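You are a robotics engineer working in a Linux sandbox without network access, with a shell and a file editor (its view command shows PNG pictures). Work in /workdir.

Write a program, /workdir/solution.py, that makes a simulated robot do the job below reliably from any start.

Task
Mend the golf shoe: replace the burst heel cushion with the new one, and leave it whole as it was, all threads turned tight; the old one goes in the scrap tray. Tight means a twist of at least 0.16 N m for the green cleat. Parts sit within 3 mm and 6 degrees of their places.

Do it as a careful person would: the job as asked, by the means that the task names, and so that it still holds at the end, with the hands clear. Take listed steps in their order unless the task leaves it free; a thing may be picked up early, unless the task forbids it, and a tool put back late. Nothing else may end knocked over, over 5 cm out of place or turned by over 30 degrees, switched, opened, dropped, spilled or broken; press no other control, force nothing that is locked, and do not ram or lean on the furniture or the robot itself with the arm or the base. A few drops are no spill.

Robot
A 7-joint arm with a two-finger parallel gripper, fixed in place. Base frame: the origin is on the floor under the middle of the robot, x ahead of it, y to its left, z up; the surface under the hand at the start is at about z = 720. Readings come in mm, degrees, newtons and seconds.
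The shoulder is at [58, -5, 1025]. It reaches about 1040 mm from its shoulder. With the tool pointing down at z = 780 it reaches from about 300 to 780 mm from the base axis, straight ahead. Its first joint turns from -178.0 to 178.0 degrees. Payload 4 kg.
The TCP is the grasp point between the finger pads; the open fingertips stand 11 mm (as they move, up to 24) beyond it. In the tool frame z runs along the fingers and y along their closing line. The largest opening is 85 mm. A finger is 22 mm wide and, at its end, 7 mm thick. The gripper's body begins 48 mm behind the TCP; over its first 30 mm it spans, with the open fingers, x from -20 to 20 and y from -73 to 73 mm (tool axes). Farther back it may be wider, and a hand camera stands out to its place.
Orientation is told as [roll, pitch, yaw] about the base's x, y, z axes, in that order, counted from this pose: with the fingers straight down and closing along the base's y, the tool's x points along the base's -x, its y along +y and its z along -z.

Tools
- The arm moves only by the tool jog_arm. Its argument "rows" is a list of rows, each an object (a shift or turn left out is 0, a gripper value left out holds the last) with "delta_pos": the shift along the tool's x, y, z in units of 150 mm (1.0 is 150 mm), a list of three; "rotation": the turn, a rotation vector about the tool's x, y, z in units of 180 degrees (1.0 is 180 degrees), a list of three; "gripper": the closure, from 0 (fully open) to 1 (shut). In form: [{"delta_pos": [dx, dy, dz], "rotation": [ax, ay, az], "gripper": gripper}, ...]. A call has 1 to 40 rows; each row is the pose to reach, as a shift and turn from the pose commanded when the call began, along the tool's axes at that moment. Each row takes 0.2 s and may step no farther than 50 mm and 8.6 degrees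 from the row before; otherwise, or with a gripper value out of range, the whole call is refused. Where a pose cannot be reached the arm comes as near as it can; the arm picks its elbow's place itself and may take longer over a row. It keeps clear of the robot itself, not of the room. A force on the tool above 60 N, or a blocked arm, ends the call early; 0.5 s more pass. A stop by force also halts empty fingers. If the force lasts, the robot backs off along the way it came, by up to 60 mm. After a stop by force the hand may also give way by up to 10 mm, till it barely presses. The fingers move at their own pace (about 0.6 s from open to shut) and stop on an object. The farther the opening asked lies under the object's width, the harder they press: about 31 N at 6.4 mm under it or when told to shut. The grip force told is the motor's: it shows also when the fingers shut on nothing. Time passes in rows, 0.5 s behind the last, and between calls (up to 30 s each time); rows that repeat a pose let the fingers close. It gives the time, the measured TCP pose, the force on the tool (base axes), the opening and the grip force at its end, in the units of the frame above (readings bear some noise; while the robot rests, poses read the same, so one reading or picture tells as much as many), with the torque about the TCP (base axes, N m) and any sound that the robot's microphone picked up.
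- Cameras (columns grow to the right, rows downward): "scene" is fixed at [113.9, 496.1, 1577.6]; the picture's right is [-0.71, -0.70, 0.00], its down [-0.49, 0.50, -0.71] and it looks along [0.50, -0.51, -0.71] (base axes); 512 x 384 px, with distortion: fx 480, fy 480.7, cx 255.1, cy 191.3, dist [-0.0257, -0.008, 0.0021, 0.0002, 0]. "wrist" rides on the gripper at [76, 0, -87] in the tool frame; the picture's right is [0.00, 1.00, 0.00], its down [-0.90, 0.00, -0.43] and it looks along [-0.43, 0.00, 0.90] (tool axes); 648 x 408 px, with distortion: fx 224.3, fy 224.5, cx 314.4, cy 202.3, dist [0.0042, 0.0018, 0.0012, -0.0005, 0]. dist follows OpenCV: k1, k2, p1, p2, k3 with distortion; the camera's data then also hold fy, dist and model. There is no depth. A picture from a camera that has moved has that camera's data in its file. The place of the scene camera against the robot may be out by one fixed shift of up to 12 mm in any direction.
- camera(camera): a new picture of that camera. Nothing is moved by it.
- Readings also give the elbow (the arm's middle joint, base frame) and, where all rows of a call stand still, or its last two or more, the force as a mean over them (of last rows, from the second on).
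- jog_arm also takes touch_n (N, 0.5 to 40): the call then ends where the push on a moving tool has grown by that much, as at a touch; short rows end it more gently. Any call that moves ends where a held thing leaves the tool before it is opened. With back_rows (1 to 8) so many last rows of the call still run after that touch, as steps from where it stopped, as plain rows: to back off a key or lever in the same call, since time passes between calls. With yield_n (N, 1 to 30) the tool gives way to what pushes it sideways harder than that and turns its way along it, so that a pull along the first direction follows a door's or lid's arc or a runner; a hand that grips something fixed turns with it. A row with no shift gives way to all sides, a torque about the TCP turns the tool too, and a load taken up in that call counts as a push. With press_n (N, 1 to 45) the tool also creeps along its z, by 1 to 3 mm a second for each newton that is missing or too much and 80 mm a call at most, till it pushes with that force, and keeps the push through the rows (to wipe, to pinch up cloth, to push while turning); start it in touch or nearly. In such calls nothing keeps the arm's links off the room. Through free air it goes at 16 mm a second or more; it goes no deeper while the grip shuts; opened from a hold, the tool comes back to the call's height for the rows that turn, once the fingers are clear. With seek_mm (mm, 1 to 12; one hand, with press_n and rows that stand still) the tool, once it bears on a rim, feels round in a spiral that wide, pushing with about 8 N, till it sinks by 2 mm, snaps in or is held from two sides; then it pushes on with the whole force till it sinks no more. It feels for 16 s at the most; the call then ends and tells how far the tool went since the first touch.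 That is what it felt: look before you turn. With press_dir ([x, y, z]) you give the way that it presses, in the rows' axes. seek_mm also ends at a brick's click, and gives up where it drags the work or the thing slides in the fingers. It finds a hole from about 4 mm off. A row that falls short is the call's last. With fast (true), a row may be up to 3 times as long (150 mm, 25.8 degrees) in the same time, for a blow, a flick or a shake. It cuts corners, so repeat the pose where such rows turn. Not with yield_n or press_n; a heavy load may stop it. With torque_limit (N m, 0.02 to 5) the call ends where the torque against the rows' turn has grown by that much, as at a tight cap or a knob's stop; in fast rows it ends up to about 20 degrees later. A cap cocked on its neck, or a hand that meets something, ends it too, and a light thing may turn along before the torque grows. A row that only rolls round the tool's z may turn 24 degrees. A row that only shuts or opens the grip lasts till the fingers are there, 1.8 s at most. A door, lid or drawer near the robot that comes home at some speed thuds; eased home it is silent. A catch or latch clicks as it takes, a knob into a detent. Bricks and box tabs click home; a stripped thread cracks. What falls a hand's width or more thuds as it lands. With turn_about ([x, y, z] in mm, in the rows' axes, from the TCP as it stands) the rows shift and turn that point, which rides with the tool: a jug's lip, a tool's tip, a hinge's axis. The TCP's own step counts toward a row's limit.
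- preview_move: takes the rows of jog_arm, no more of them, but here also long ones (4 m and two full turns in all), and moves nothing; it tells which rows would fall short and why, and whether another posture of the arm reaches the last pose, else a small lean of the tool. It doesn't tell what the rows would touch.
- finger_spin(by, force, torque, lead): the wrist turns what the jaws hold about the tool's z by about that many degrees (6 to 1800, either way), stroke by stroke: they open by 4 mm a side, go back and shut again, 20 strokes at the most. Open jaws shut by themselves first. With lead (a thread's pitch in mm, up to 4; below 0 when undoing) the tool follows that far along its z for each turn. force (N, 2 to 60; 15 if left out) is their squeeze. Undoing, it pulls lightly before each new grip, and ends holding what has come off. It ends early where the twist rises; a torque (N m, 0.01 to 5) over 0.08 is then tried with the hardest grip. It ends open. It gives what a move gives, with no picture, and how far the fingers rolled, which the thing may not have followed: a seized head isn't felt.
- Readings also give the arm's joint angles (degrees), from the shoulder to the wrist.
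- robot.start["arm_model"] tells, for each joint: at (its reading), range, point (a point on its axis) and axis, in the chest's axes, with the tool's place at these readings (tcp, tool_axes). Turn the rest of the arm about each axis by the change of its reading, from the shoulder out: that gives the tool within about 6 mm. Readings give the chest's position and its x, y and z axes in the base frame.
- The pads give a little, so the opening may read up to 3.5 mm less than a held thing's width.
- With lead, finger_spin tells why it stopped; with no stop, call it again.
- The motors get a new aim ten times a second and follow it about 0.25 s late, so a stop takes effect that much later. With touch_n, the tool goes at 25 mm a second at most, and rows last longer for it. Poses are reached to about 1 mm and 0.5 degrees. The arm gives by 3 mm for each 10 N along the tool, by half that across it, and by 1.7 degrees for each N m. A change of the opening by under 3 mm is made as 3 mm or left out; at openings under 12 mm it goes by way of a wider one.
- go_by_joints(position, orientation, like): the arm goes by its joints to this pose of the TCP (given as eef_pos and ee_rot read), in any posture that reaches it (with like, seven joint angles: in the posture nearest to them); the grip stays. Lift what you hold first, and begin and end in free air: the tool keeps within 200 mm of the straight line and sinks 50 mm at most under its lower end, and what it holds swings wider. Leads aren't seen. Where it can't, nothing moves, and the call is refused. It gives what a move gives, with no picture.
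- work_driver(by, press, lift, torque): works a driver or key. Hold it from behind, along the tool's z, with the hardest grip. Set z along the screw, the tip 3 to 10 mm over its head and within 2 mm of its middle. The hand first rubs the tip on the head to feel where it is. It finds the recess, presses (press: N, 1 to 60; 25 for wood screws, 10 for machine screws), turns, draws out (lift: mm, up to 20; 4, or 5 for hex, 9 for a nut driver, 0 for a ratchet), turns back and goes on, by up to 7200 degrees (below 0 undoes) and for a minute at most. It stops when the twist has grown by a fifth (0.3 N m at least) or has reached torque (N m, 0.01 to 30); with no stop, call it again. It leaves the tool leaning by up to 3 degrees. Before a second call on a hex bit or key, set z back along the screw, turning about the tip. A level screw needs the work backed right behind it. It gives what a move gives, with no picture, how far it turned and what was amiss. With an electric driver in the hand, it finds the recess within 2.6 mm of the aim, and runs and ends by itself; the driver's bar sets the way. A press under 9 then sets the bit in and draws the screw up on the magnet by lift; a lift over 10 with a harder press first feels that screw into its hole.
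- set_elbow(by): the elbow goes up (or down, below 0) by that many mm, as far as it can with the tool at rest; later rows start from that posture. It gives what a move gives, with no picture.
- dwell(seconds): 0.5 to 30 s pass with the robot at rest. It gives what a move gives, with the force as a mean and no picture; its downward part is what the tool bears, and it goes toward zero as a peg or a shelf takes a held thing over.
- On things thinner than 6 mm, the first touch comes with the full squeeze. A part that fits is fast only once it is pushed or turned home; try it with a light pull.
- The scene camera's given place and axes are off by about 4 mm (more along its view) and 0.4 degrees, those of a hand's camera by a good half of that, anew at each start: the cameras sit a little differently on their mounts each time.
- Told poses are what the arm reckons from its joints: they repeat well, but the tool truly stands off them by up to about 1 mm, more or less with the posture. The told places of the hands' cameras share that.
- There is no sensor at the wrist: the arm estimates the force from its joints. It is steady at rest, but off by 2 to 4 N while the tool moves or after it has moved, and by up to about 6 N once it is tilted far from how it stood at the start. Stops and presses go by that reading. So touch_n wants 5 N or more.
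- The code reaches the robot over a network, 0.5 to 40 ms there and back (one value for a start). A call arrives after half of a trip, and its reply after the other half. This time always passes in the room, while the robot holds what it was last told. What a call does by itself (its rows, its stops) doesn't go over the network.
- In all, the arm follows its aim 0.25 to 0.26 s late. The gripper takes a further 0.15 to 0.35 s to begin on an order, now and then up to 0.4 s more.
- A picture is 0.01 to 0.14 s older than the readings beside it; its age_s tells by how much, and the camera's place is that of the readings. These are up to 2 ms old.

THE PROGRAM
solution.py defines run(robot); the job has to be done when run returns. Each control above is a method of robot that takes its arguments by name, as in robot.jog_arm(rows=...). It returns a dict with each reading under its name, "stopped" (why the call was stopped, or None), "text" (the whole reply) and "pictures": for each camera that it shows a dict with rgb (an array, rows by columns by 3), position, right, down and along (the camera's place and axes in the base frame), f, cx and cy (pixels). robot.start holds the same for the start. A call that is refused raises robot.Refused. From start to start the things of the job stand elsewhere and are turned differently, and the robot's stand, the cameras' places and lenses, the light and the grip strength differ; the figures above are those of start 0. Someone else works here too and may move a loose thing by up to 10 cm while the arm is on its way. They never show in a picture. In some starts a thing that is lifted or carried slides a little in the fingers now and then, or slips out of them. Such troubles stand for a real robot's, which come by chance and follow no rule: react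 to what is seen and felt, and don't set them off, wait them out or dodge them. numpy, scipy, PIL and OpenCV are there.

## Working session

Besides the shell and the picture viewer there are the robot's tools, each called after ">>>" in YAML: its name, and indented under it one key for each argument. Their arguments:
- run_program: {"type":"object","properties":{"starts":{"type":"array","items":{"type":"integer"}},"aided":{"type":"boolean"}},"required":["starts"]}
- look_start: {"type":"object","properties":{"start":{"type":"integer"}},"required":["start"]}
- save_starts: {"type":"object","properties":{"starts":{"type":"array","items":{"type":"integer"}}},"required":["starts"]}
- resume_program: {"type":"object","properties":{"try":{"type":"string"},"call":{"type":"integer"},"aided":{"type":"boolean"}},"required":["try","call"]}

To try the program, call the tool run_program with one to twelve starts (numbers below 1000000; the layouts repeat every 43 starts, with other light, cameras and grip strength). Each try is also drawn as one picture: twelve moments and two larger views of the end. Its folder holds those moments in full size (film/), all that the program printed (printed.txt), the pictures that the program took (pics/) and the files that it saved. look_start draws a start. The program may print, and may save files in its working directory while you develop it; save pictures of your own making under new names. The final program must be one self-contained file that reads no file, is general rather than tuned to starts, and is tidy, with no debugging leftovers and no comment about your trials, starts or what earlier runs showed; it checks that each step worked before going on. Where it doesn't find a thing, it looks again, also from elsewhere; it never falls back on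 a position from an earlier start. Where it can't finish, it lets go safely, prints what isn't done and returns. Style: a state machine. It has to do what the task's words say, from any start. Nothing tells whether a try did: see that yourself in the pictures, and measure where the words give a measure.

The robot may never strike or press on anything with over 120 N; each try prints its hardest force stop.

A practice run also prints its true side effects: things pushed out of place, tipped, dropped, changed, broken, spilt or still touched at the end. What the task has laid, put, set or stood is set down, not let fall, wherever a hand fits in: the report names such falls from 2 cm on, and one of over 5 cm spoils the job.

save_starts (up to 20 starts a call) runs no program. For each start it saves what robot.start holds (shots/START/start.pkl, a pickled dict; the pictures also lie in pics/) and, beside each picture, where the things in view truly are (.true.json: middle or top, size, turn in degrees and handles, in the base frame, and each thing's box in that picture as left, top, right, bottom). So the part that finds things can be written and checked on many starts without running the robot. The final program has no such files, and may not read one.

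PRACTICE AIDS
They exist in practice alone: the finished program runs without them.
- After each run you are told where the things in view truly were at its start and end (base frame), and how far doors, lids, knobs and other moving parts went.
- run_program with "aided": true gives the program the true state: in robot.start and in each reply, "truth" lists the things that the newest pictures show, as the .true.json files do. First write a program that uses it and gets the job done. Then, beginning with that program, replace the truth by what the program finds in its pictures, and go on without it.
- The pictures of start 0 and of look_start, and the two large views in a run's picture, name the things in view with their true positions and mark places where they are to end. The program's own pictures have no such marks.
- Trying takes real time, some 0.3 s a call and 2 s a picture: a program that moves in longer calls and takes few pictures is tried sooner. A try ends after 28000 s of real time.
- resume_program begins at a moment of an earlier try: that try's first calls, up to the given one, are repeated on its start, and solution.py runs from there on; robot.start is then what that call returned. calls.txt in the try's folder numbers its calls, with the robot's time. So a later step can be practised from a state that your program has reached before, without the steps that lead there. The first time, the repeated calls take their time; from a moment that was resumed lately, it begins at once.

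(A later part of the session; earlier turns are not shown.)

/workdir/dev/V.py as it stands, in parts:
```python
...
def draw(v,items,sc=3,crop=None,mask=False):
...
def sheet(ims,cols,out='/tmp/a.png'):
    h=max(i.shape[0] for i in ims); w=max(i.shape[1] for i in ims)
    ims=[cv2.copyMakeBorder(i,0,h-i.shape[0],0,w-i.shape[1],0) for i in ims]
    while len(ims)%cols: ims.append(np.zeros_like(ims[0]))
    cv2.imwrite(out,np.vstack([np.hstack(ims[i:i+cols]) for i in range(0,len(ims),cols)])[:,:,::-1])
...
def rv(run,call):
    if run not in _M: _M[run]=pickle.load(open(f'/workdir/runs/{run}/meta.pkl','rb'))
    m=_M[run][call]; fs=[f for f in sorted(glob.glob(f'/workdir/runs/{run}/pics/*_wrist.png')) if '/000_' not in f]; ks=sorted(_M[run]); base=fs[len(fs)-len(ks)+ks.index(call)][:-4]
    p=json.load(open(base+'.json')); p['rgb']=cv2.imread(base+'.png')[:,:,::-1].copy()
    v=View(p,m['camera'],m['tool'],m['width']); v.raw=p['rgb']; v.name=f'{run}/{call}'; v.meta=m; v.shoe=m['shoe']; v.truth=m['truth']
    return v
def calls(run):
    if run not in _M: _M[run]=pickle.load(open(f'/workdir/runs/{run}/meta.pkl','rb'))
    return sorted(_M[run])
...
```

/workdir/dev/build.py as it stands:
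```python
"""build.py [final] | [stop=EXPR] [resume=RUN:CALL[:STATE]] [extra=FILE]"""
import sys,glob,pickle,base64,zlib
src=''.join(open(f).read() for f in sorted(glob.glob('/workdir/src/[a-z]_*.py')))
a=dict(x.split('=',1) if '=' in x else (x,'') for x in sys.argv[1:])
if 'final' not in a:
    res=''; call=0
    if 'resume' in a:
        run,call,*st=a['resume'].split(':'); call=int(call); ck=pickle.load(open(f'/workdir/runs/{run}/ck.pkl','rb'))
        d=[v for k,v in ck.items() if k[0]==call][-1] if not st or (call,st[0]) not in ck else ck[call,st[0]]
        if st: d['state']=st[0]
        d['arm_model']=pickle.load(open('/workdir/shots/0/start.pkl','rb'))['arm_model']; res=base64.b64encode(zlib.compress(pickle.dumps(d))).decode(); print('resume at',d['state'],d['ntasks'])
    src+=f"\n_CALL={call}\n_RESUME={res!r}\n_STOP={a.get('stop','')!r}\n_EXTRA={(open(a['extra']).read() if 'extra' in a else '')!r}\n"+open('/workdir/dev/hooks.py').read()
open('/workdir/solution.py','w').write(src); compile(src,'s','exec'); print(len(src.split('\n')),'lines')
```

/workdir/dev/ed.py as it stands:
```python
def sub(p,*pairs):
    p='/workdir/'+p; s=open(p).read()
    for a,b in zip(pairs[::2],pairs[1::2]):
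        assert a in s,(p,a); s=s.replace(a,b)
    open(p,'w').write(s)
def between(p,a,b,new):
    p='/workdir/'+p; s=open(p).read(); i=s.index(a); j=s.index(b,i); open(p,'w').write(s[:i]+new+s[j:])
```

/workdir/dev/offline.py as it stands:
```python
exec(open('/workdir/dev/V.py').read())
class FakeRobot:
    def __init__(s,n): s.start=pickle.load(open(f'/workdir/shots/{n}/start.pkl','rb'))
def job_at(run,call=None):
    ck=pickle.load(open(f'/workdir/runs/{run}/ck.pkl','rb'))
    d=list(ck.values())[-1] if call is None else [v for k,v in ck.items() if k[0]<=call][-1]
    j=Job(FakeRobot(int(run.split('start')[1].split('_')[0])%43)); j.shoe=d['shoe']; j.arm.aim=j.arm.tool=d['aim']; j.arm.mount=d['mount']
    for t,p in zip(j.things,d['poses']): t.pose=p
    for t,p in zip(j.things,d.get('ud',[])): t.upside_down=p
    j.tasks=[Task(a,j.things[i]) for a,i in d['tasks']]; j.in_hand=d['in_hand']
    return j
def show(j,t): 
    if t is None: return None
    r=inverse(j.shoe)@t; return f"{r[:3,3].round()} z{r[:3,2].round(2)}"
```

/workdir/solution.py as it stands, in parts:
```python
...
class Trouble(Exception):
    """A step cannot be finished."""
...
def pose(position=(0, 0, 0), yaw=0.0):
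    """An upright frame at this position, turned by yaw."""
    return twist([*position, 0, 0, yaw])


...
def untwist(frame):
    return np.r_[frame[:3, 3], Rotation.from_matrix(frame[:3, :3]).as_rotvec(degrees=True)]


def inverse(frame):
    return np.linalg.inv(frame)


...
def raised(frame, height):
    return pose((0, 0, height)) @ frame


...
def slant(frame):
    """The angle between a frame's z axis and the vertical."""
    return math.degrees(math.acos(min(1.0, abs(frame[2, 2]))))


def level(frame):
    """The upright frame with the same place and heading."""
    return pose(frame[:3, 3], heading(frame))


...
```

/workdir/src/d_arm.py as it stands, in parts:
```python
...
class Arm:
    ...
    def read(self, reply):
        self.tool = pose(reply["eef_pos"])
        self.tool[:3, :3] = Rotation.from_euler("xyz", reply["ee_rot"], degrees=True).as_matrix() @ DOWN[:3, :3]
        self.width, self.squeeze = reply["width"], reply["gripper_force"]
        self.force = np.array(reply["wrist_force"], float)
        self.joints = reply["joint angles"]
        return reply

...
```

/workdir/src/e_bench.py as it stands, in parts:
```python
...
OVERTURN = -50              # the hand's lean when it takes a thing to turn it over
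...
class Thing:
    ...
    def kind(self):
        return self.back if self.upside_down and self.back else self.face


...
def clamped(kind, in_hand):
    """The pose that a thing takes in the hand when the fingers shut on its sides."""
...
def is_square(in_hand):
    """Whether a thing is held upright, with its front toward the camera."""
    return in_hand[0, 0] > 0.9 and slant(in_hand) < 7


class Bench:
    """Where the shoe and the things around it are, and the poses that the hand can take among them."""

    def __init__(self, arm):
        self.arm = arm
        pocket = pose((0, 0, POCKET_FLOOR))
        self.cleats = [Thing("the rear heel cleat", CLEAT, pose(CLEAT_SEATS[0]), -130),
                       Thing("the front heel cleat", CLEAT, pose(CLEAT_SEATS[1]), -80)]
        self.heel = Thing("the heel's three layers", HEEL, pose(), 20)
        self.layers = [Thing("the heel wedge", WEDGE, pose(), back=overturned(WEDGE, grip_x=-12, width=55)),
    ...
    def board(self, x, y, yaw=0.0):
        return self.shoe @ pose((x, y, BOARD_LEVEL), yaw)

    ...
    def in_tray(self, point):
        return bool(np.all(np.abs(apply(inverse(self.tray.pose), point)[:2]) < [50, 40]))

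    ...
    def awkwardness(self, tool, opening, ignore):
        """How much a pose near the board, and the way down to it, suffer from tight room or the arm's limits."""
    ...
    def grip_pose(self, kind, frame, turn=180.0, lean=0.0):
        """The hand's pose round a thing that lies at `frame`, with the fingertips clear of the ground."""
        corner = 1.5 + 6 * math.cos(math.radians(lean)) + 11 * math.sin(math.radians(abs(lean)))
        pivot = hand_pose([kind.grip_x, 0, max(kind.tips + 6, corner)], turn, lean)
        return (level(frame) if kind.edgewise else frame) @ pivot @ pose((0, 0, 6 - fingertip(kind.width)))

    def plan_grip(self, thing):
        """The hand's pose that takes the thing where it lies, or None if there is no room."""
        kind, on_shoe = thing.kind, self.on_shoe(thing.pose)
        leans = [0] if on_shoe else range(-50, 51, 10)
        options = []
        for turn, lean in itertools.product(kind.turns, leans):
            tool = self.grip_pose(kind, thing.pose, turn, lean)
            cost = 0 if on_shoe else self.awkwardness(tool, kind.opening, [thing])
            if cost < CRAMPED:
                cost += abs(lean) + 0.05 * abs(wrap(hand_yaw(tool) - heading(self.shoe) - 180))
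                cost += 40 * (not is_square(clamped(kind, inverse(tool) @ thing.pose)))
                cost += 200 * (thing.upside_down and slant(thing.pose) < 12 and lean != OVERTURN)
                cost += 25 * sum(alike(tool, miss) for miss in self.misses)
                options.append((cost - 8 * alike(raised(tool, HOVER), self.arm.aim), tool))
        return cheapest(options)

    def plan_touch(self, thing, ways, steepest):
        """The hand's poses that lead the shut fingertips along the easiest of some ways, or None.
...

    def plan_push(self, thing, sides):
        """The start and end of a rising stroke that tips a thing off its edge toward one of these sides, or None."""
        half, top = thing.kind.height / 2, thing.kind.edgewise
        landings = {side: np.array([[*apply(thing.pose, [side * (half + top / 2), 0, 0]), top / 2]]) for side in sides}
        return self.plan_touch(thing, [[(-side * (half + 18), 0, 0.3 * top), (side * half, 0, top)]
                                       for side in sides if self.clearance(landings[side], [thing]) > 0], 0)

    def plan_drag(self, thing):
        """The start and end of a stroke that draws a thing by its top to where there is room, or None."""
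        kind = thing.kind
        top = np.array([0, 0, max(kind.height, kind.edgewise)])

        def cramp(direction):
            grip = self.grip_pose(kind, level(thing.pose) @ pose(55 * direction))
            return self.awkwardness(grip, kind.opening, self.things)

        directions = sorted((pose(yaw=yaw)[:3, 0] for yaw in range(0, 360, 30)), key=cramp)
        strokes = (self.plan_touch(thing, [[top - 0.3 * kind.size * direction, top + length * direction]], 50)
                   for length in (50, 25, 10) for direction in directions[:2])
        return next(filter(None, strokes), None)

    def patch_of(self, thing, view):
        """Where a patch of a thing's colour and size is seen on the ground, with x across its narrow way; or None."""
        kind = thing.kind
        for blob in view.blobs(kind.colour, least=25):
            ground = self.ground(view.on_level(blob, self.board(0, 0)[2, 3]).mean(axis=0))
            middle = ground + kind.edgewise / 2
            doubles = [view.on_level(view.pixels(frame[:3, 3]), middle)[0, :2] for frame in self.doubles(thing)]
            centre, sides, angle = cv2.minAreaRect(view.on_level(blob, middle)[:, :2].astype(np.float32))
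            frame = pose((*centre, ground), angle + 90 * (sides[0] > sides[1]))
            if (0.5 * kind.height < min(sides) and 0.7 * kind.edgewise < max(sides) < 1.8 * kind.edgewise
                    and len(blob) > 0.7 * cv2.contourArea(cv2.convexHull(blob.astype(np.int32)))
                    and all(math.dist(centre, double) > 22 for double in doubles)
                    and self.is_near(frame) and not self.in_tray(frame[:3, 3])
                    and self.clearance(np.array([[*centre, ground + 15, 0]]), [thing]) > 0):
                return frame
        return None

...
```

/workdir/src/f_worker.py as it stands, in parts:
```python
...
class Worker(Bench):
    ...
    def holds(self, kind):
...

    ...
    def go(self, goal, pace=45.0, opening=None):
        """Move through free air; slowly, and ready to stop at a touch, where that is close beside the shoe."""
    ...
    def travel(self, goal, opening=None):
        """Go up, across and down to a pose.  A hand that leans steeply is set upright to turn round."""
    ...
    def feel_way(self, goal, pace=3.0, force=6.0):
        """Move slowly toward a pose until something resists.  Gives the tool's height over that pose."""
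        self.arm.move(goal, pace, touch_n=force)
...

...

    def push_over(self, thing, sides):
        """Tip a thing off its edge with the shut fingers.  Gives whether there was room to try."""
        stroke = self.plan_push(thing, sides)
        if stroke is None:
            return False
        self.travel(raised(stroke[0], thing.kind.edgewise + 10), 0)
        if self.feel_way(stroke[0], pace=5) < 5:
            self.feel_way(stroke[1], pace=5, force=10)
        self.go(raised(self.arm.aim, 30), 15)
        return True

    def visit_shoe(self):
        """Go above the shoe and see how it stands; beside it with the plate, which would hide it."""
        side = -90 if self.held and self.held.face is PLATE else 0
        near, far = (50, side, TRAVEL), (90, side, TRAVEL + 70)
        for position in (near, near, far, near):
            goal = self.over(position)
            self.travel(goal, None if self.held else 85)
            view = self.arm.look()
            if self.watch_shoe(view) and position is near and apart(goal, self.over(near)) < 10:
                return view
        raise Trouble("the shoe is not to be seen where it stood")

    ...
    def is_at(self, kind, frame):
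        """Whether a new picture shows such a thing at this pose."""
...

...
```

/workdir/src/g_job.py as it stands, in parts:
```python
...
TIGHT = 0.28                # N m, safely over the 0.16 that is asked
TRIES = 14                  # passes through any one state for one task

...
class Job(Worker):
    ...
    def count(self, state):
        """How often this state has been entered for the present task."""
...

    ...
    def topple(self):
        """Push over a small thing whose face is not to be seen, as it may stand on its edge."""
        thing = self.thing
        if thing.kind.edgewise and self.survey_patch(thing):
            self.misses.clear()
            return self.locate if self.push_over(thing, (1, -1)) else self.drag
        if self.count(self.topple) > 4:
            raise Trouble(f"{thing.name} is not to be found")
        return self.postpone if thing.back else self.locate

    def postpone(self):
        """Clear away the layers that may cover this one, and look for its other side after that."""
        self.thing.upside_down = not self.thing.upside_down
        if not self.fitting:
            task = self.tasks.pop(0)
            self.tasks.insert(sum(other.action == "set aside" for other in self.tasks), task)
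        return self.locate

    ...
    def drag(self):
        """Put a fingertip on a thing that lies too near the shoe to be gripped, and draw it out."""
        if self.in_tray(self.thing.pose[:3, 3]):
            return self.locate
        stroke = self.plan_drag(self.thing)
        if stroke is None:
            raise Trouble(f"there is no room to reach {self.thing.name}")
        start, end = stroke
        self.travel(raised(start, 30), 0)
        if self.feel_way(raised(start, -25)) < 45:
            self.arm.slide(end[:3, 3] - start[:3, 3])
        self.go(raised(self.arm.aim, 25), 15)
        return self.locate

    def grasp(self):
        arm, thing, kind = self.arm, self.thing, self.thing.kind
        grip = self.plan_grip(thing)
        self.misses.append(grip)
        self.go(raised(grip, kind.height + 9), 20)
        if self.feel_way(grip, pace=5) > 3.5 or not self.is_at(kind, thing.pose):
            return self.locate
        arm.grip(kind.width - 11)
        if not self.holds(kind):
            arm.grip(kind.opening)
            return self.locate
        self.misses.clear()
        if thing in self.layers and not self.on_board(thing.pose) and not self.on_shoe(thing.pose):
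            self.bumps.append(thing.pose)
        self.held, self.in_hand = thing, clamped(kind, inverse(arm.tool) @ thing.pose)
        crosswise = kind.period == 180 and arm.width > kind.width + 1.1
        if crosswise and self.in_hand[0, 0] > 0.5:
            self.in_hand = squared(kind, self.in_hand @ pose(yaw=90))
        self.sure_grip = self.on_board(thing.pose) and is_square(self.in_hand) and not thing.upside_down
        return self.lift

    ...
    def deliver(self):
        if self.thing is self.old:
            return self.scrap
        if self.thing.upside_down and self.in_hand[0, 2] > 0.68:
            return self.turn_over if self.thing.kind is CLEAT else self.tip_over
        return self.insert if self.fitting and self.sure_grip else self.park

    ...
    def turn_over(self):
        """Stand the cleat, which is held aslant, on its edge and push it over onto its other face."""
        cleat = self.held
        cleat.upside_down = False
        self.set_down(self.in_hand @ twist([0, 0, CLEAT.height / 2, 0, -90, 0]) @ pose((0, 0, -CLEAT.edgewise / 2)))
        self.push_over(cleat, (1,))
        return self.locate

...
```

```bash
cd /workdir; tail -42 runs/028_start3/log.txt | grep -v -E "^ *T (golf|scrap|new|burst|orange|grey|black)" | sed -e 's/  */ /g; s/\[ /[/g; s/ \]/]/g' | cut -c1-200; cat > /tmp/t.py <<'EOF'
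exec(open('/workdir/dev/offline.py').read())
r='028_start3'; cs=calls(r)[-2:]
ims=[draw(rv(r,c),[],sc=1.5) for c in cs]
for r,c in (('028_start13',None),('028_start10',None)):
    ims.append(draw(rv(r,calls(r)[-2]),[],sc=1.5))
sheet(ims,2)
EOF
python3 /tmp/t.py
```

```text
51 263s jog 5 [584.7 -85.8 964.1] [-0.1 0. -41.4] F [1.4 -0.5 -0.6] w 22.8 30.2 q37 -33 133 
STAGED DROP ['unscrew', 'front', 'y-48'] [0.31 -48. 104.02]
52 265s jog 10 [503.5 -32.9 965.4] [0.1 -0.2 -90.] F [1.1 -2.1 0.] w 46.0 0.1 q37 -24 84 heard: thud
== recover the front heel cleat (call 52, real 718)
53 266s jog 1 [503.6 -32.9 965.6] [0.1 -0.2 -90.] F [1. -2.3 -0.2] w 36.0 0.0 q37 -24 84 
54 267s jog 3 [503.1 -32.6 1011.1] [0.2 -0.2 -90.] F [1. -0.1 -1.8] w 36.0 0.1 q37 -24 85 
== locate the front heel cleat (call 54, real 720)
 T green cleat [114.9 -20.6 21.9] -90.0 0
 T green cleat [114.7 17.4 21.9] -90.0 0
 T green cleat [156.8 -1.5 21.9] -90.0 0
 T green cleat [-220.8 -129.8 -124.2] -45.0 0
 T green cleat [-0. -48. -108.1] -41.0 0
55 272s jog 20 [596.1 -105.9 977.2] [-0.1 -0.3 141.2] F [-0.1 0. -1.3] w 85.2 0.1 q37 7 -24 
56 274s jog 8 [633.3 -134.7 964.2] [0.1 -0.2 89.9] F [-0.2 0.8 1.1] w 85.2 0.2 q37 19 -69 
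57 275s jog 1 [632.6 -135.6 965.5] [0. -0.2 90.] F [0.4 1. 0.1] w 85.2 0.0 q37 19 -68 
58 picture
 watch_shoe True [633.35 -85.14 860.15] -90.19
59 278s jog 4 [503.7 -39.8 974.8] [-0.1 -0.1 90.] F [1.2 -0.4 0.3] w 85.2 0.1 q37 20 -77 
60 picture
 spot r260 n1 A [-1.31 -44.82 -122.57 5.4 -3.29 99.53] sup 0.78 seen 1.00
61 280s jog 2 [588.5 -21. 975.8] [0.1 -0.2 90.] F [0. 0.6 -0.6] w 85.2 0.0 q37 19 -79 
62 picture
 spot r25 n2 A [-0.42 -47.69 -114.27 2.45 -0.66 99.15] sup 0.91 seen 1.00
== approach the front heel cleat (call 62, real 739)
== drag the front heel cleat (call 62, real 739)
 T green cleat [114.9 -21. 21.9] -90.0 0
 T green cleat [114.8 17. 21.9] -90.0 0
 T green cleat [156.9 -1.8 21.9] -90.0 0
 T green cleat [-220.7 -130.1 -124.2] -45.0 0
 T green cleat [0. -48.4 -108.1] -41.0 0
```

View /tmp/a.png

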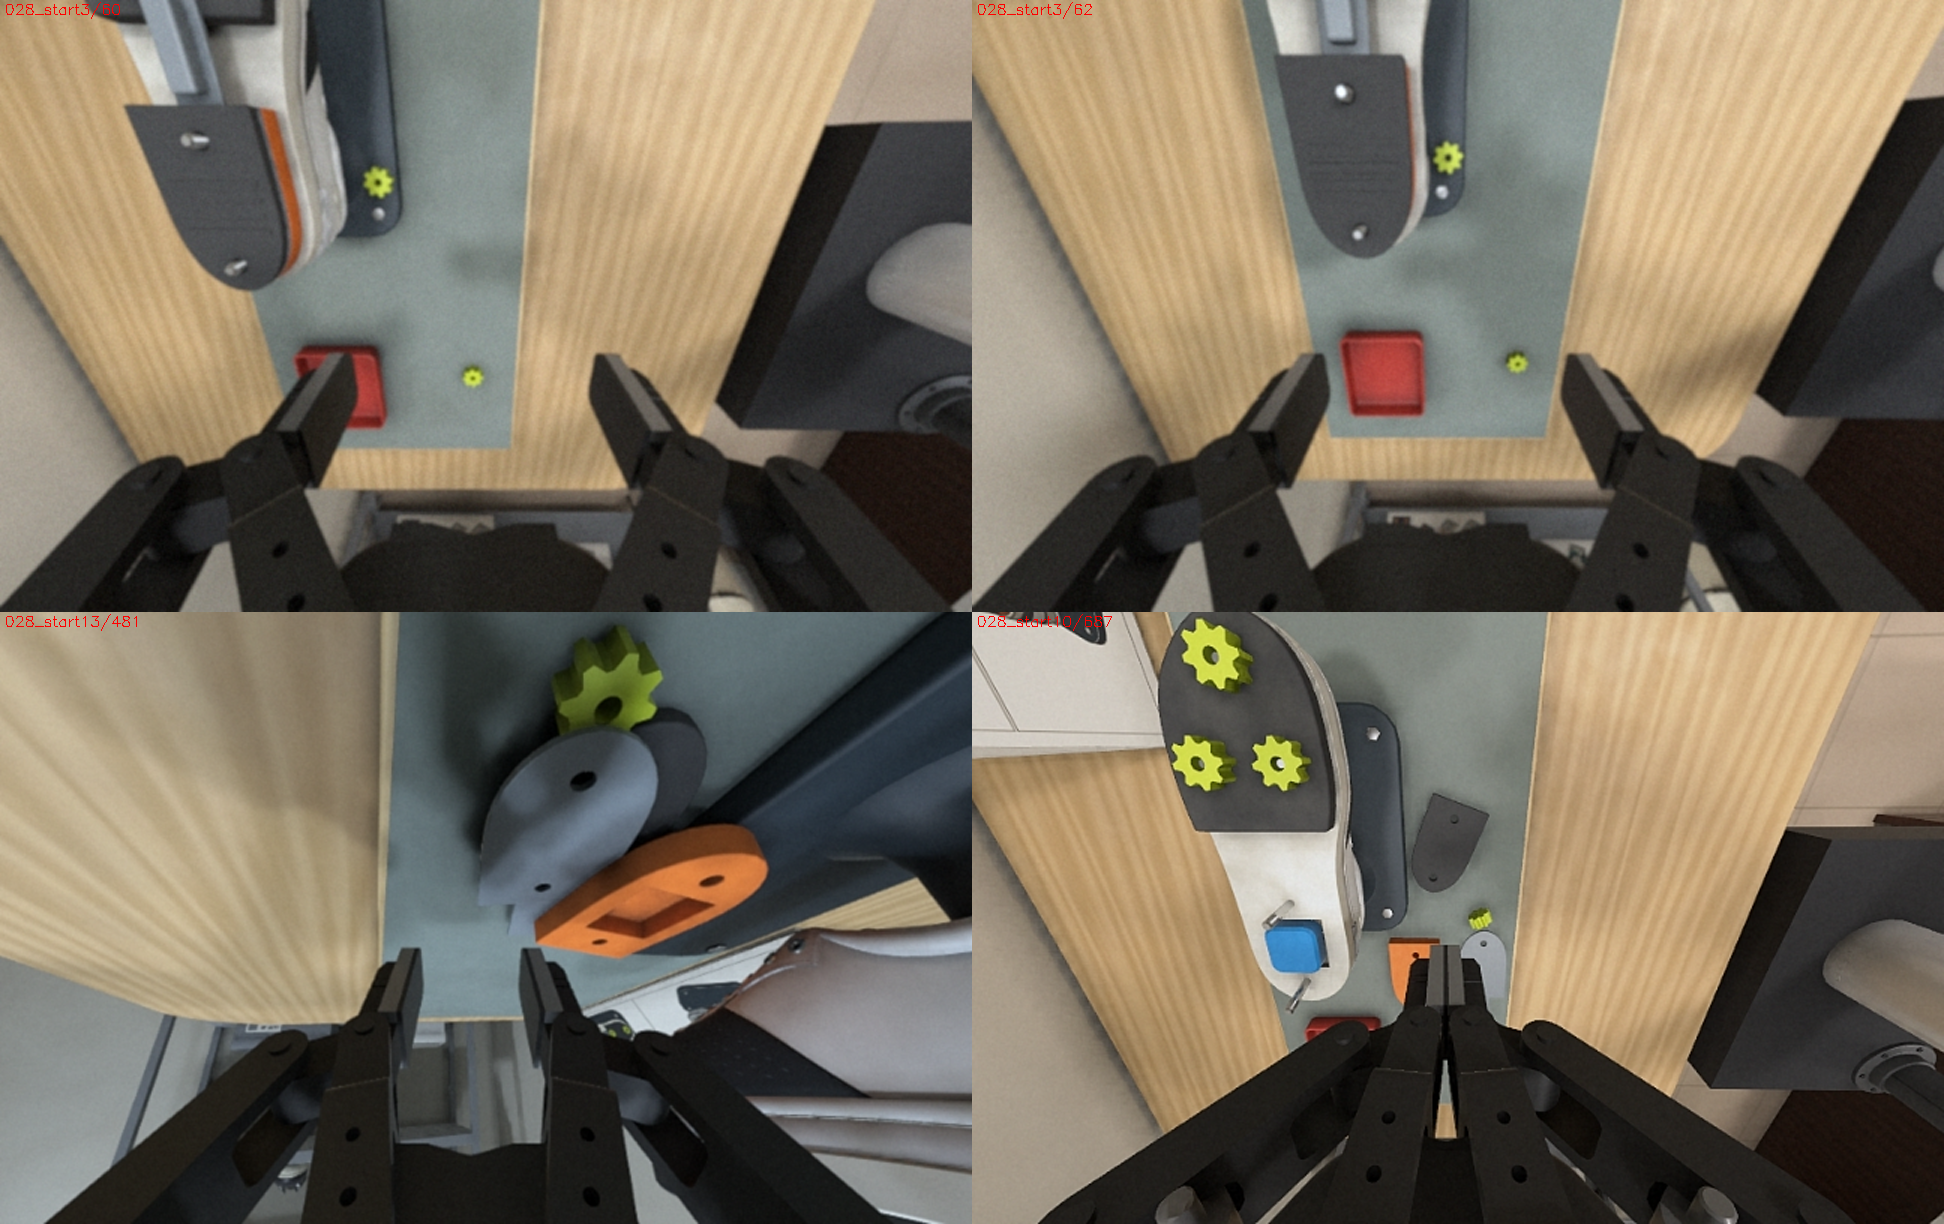

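```bash
cd /workdir; cat > /tmp/e.py <<'EOF'
exec(open('/workdir/dev/ed.py').read())
sub('src/e_bench.py',
'''class Bench:
''','''def can_overturn(in_hand):
    """Whether a thing is held so aslant, with its front end pointing away, that it can be stood on that end."""
    return min(in_hand[0, 2], in_hand[2, 0]) > 0.68


class Bench:
''',
'''                cost += 40 * (not is_square(clamped(kind, inverse(tool) @ thing.pose)))
                cost += 200 * (thing.upside_down and slant(thing.pose) < 12 and lean != OVERTURN)
''','''                in_hand = clamped(kind, inverse(tool) @ thing.pose)
                cost += 40 * (not is_square(in_hand))
                cost += 200 * (thing.upside_down and slant(thing.pose) < 12 and not can_overturn(in_hand))
''',
'''    def plan_push(self, thing, sides):''','''    def plan_toppling(self, thing, sides):''')
between('src/e_bench.py','    def plan_drag','    def patch_of','''    def ways_out(self, thing):
        """Directions in a thing's frame, first those that lead to where there is room to grip it."""

        def cramp(direction):
            grip = self.grip_pose(thing.kind, level(thing.pose) @ pose(55 * direction))
            return self.awkwardness(grip, thing.kind.opening, self.things)

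        return sorted((pose(yaw=yaw)[:3, 0] for yaw in range(0, 360, 30)), key=cramp)

    def plan_drag(self, thing):
        """The start and end of a stroke that draws a thing out by its top, or None."""
        top = np.array([0, 0, max(thing.kind.height, thing.kind.edgewise)])
        ways = ([top + share * thing.kind.size * direction, top + length * direction]
                for share, length, direction in itertools.product((-0.3, 0.6), (50, 25, 10), self.ways_out(thing)[:2]))
        return next(filter(None, (self.plan_touch(thing, [way], 50) for way in ways)), None)

    def plan_shove(self, thing):
        """The start and end of a stroke that pushes a thing out by its edge, or None."""
        for direction in self.ways_out(thing)[:7]:
            edge = (thing.kind.outline.points @ direction).min() * direction + [0, 0, 2]
            stroke = self.plan_touch(thing, [[edge - 16 * direction, edge + 55 * direction]], 50)
            if stroke:
                return stroke
        return None

''')
between('src/f_worker.py','    def push_over','    def visit_shoe','''    def push(self, stroke):
        """Lead the shut fingertips along a stroke, if there is one.  Gives whether there is."""
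        if stroke is None:
            return False
        self.travel(raised(stroke[0], 45), 0)
        if self.feel_way(stroke[0], pace=5) < 5:
            self.feel_way(stroke[1], pace=5, force=10)
        self.go(raised(self.arm.aim, 30), 15)
        return True

''')
sub('src/g_job.py',
"TRIES = 14 ","TRIES = 20 ",
"self.push_over(thing, (1, -1))","self.push(self.plan_toppling(thing, (1, -1)))",
"self.push_over(cleat, (1,))","self.push(self.plan_toppling(cleat, (1,)))",
'''        return self.postpone if thing.back else self.locate
''','''        if thing.back:
            thing.upside_down = not thing.upside_down       # so that its other side is looked for next
        return self.postpone
''',
'''        """Clear away the layers that may cover this one, and look for its other side after that."""
        self.thing.upside_down = not self.thing.upside_down
        if not self.fitting:
''','''        """Clear away the other layers first, as they may cover this one."""
        if self.thing in self.layers and not self.fitting:
''',
'''        """Put a fingertip on a thing that lies too near the shoe to be gripped, and draw it out."""
        if self.in_tray(self.thing.pose[:3, 3]):
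            return self.locate
        stroke = self.plan_drag(self.thing)
        if stroke is None:
            raise Trouble(f"there is no room to reach {self.thing.name}")
''','''        """Bring out a thing that lies too near the shoe to be gripped, in turns by its edge and by its top."""
        thing = self.thing
        if self.in_tray(thing.pose[:3, 3]):
            return self.locate
        stroke = self.plan_drag(thing)
        by_edge = stroke is None or self.count(self.drag) % 2 == (thing in self.layers)
        if by_edge and self.push(self.plan_shove(thing)):
            return self.locate
        if stroke is None:
            raise Trouble(f"there is no room to reach {thing.name}")
''',
'''        if self.feel_way(grip, pace=5) > 3.5 or not self.is_at(kind, thing.pose):
            return self.locate
        arm.grip(kind.width - 11)
        if not self.holds(kind):
            arm.grip(kind.opening)
            return self.locate
''','''        retry = self.locate if len(self.misses) < 3 else self.postpone
        if self.feel_way(grip, pace=5) > 3.5 or not self.is_at(kind, thing.pose):
            return retry
        arm.grip(kind.width - 11)
        if not self.holds(kind):
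            arm.grip(kind.opening)
            return retry
''',
"if self.thing.upside_down and self.in_hand[0, 2] > 0.68:","if self.thing.upside_down and can_overturn(self.in_hand):")
EOF
python3 /tmp/e.py; python3 dev/build.py final; awk 'length>120' solution.py; python3 /tmp/u.py
cat > /tmp/t.py <<'EOF'
exec(open('/workdir/dev/offline.py').read())
import time,re
for run in ('028_start3','028_start10','028_start1','028_start5','028_start13','028_start20','028_start28'):
    L=open(f'runs/{run}/log.txt').read()
    for m in list(re.finditer(r'== drag (.*) \(call (\d+)',L))[:3]:
        j=job_at(run,int(m.group(2))); th=j.thing; t=time.time()
        a=j.plan_drag(th); b=j.plan_shove(th)
        print(run,th.name,untwist(inverse(j.shoe)@th.pose).round(),f'{time.time()-t:.1f}s')
        for nm,s in (('drag',a),('shove',b)): print('    ',nm,s and [show(j,x) for x in s])
# overturn check
j=job_at('028_start10')
for th in j.layers+[j.cleats[0]]:
    th.upside_down=True
    for yaw in (0,180,90):
        th.pose=j.board(300,-130,yaw); g=j.plan_grip(th); ih=clamped(th.kind,inverse(g)@th.pose); print(th.name,yaw,show(j,g),can_overturn(ih),ih[0,2].round(2),ih[2,0].round(2))
EOF
python3 /tmp/t.py
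```

```text
1680 lines
unused arg is_red b
028_start3 the front heel cleat [  -0.  -48. -114.    2.   -1.   99.] 1.8s
     drag ['[ -4. -64. -66.] z[-0.12  0.76 -0.64]', '[-37. -91. -66.] z[-0.12  0.76 -0.64]']
     shove None
028_start10 the heel tread [  38. -102. -125.   -9.   -3.  -18.] 0.7s
     drag ['[ 49. -94. -90.] z[ 0.16  0.48 -0.87]', '[   0. -138.  -90.] z[ 0.16  0.48 -0.87]']
     shove ['[ 98. -91. -97.] z[ 0.57  0.29 -0.77]', '[  28. -106.  -97.] z[ 0.57  0.29 -0.77]']
028_start10 the heel tread [  34. -105. -130.   -0.   -0.  -19.] 0.7s
     drag ['[ 49. -95. -95.] z[-0.47  0.16 -0.87]', '[  -1. -139.  -95.] z[-0.47  0.16 -0.87]']
     shove ['[  94.  -95. -102.] z[ 0.58  0.28 -0.77]', '[  24. -109. -102.] z[ 0.58  0.28 -0.77]']
028_start10 the heel tread [  33. -104. -130.   -0.   -0.  -19.] 0.9s
     drag ['[  44. -100.  -98.] z[-0.34  0.69 -0.64]', '[  23. -162.  -98.] z[-0.34  0.69 -0.64]']
     shove ['[  93.  -94. -102.] z[ 0.58  0.29 -0.77]', '[  23. -108. -102.] z[ 0.58  0.29 -0.77]']
028_start1 the heel wedge [ -17.  -67. -112.    2.   -7.   23.] 0.6s
     drag ['[-26. -55. -73.] z[ 0.71  0.3  -0.64]', '[ -35. -121.  -73.] z[ 0.71  0.3  -0.64]']
     shove ['[-69. -41. -85.] z[ 0.71  0.3  -0.64]', '[-12. -84. -85.] z[ 0.71  0.3  -0.64]']
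028_start1 the heel wedge [ -19.  -67. -113.    1.   -9.   24.] 0.6s
     drag ['[-28. -56. -74.] z[ 0.7   0.31 -0.64]', '[ -35. -122.  -74.] z[ 0.7   0.31 -0.64]']
     shove ['[-70. -42. -86.] z[ 0.7   0.31 -0.64]', '[-13. -84. -86.] z[ 0.7   0.31 -0.64]']
028_start1 the heel wedge [ -22.  -65. -118.   20.   -9.   29.] 0.9s
     drag ['[-24. -57. -79.] z[ 0.68  0.35 -0.64]', '[ -59. -113.  -79.] z[ 0.68  0.35 -0.64]']
     shove ['[-58. -48. -91.] z[-0.35  0.68 -0.64]', '[  1. -87. -91.] z[-0.35  0.68 -0.64]']
028_start5 the heel wedge [   9.  -93. -118.   -8.   -2.   -6.] 0.3s
     drag ['[ 21. -88. -77.] z[ 0.39  0.32 -0.87]', '[ -39. -115.  -77.] z[ 0.39  0.32 -0.87]']
     shove ['[ 70. -72. -90.] z[ 0.06  0.64 -0.77]', '[   5. -102.  -90.] z[ 0.06  0.64 -0.77]']
028_start13 the shank plate [  58. -109. -128.   -4.    4. -163.] 0.6s
     drag ['[ 83. -93. -90.] z[-0.57  0.3  -0.77]', '[  31. -149.  -90.] z[-0.57  0.3  -0.77]']
     shove ['[  23.  -82. -100.] z[-0.19  0.61 -0.77]', '[  76. -130. -100.] z[-0.19  0.61 -0.77]']
028_start13 the shank plate [  55. -114. -128.   -3.   -5. -162.] 0.5s
     drag ['[ 74. -96. -89.] z[-0.16  0.47 -0.87]', '[  23. -154.  -89.] z[-0.16  0.47 -0.87]']
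     shove ['[  36.  -83. -102.] z[ 0.34  0.68 -0.64]', '[  58. -150. -102.] z[ 0.34  0.68 -0.64]']
028_start20 the shank plate [   6. -107. -131.    2.   -8. -177.] 0.7s
     drag ['[ 29. -95. -92.] z[-0.02  0.5  -0.87]', '[ -36. -136.  -92.] z[-0.02  0.5  -0.87]']
     shove ['[ -49.  -80. -102.] z[ 0.5   0.02 -0.87]', '[  14. -112. -102.] z[ 0.5   0.02 -0.87]']
028_start28 the heel wedge [  73.  -76. -116.    3.    3.  -29.] 0.9s
     drag ['[ 67. -70. -77.] z[ 0.38  0.67 -0.64]', '[  67. -136.  -77.] z[ 0.38  0.67 -0.64]']
     shove ['[142. -83. -87.] z[-0.17  0.62 -0.77]', '[ 71. -83. -87.] z[-0.17  0.62 -0.77]']
the heel wedge 0 [ 277. -130. -108.] z[ 0.77 -0.   -0.64] True 0.77 0.77
the heel wedge 180 [ 312. -130. -108.] z[-0.  0. -1.] False -0.0 -0.0
the heel wedge 90 [ 300. -153. -108.] z[ 0.    0.77 -0.64] True 0.77 0.77
the shank plate 0 [ 222. -130. -105.] z[ 0.77 -0.   -0.64] True 0.77 0.77
the shank plate 180 [ 364. -130. -101.] z[-0.  0. -1.] False -0.0 -0.0
the shank plate 90 [ 300. -208. -105.] z[ 0.    0.77 -0.64] True 0.77 0.77Traceback (most recent call last):
    m, n = a.shape[-2:]
    ^^^^
ValueError: not enough values to unpack (expected 2, got 0)

During handling of the above exception, another exception occurred:

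Traceback (most recent call last):
  File "/tmp/t.py", line 15, in <module>
    th.pose=j.board(300,-130,yaw); g=j.plan_grip(th); ih=clamped(th.kind,inverse(g)@th.pose); print(th.name,yaw,show(j,g),can_overturn(ih),ih[0,2].round(2),ih[2,0].round(2))
                                                                         ~~~~~~~^^^
  File "/workdir/src/a_base.py", line 54, in inverse
    return np.linalg.inv(frame)
           ~~~~~~~~~~~~~^^^^^^^
numpy.linalg.LinAlgError: 0-dimensional array given. Array must be at least two-dimensional
```

```bash
cd /workdir; python3 dev/mkdrop.py 1:set/three/y-35 5:set/three/y-40 13:fit/three/y-55 28:fit/three/y-50 10:fit/three/y-32 22:set/three/y-26 3:unscrew/front/y-48 14:set/three/y-45 2:fit/three/y-45 4:set/three/y-62 7:unscrew/rear/y-40 9:set/three/y-70; python3 dev/build.py extra=dev/drop.py "stop=name=='begin_task' and n<=6"
```

```text
12
1771 lines
```

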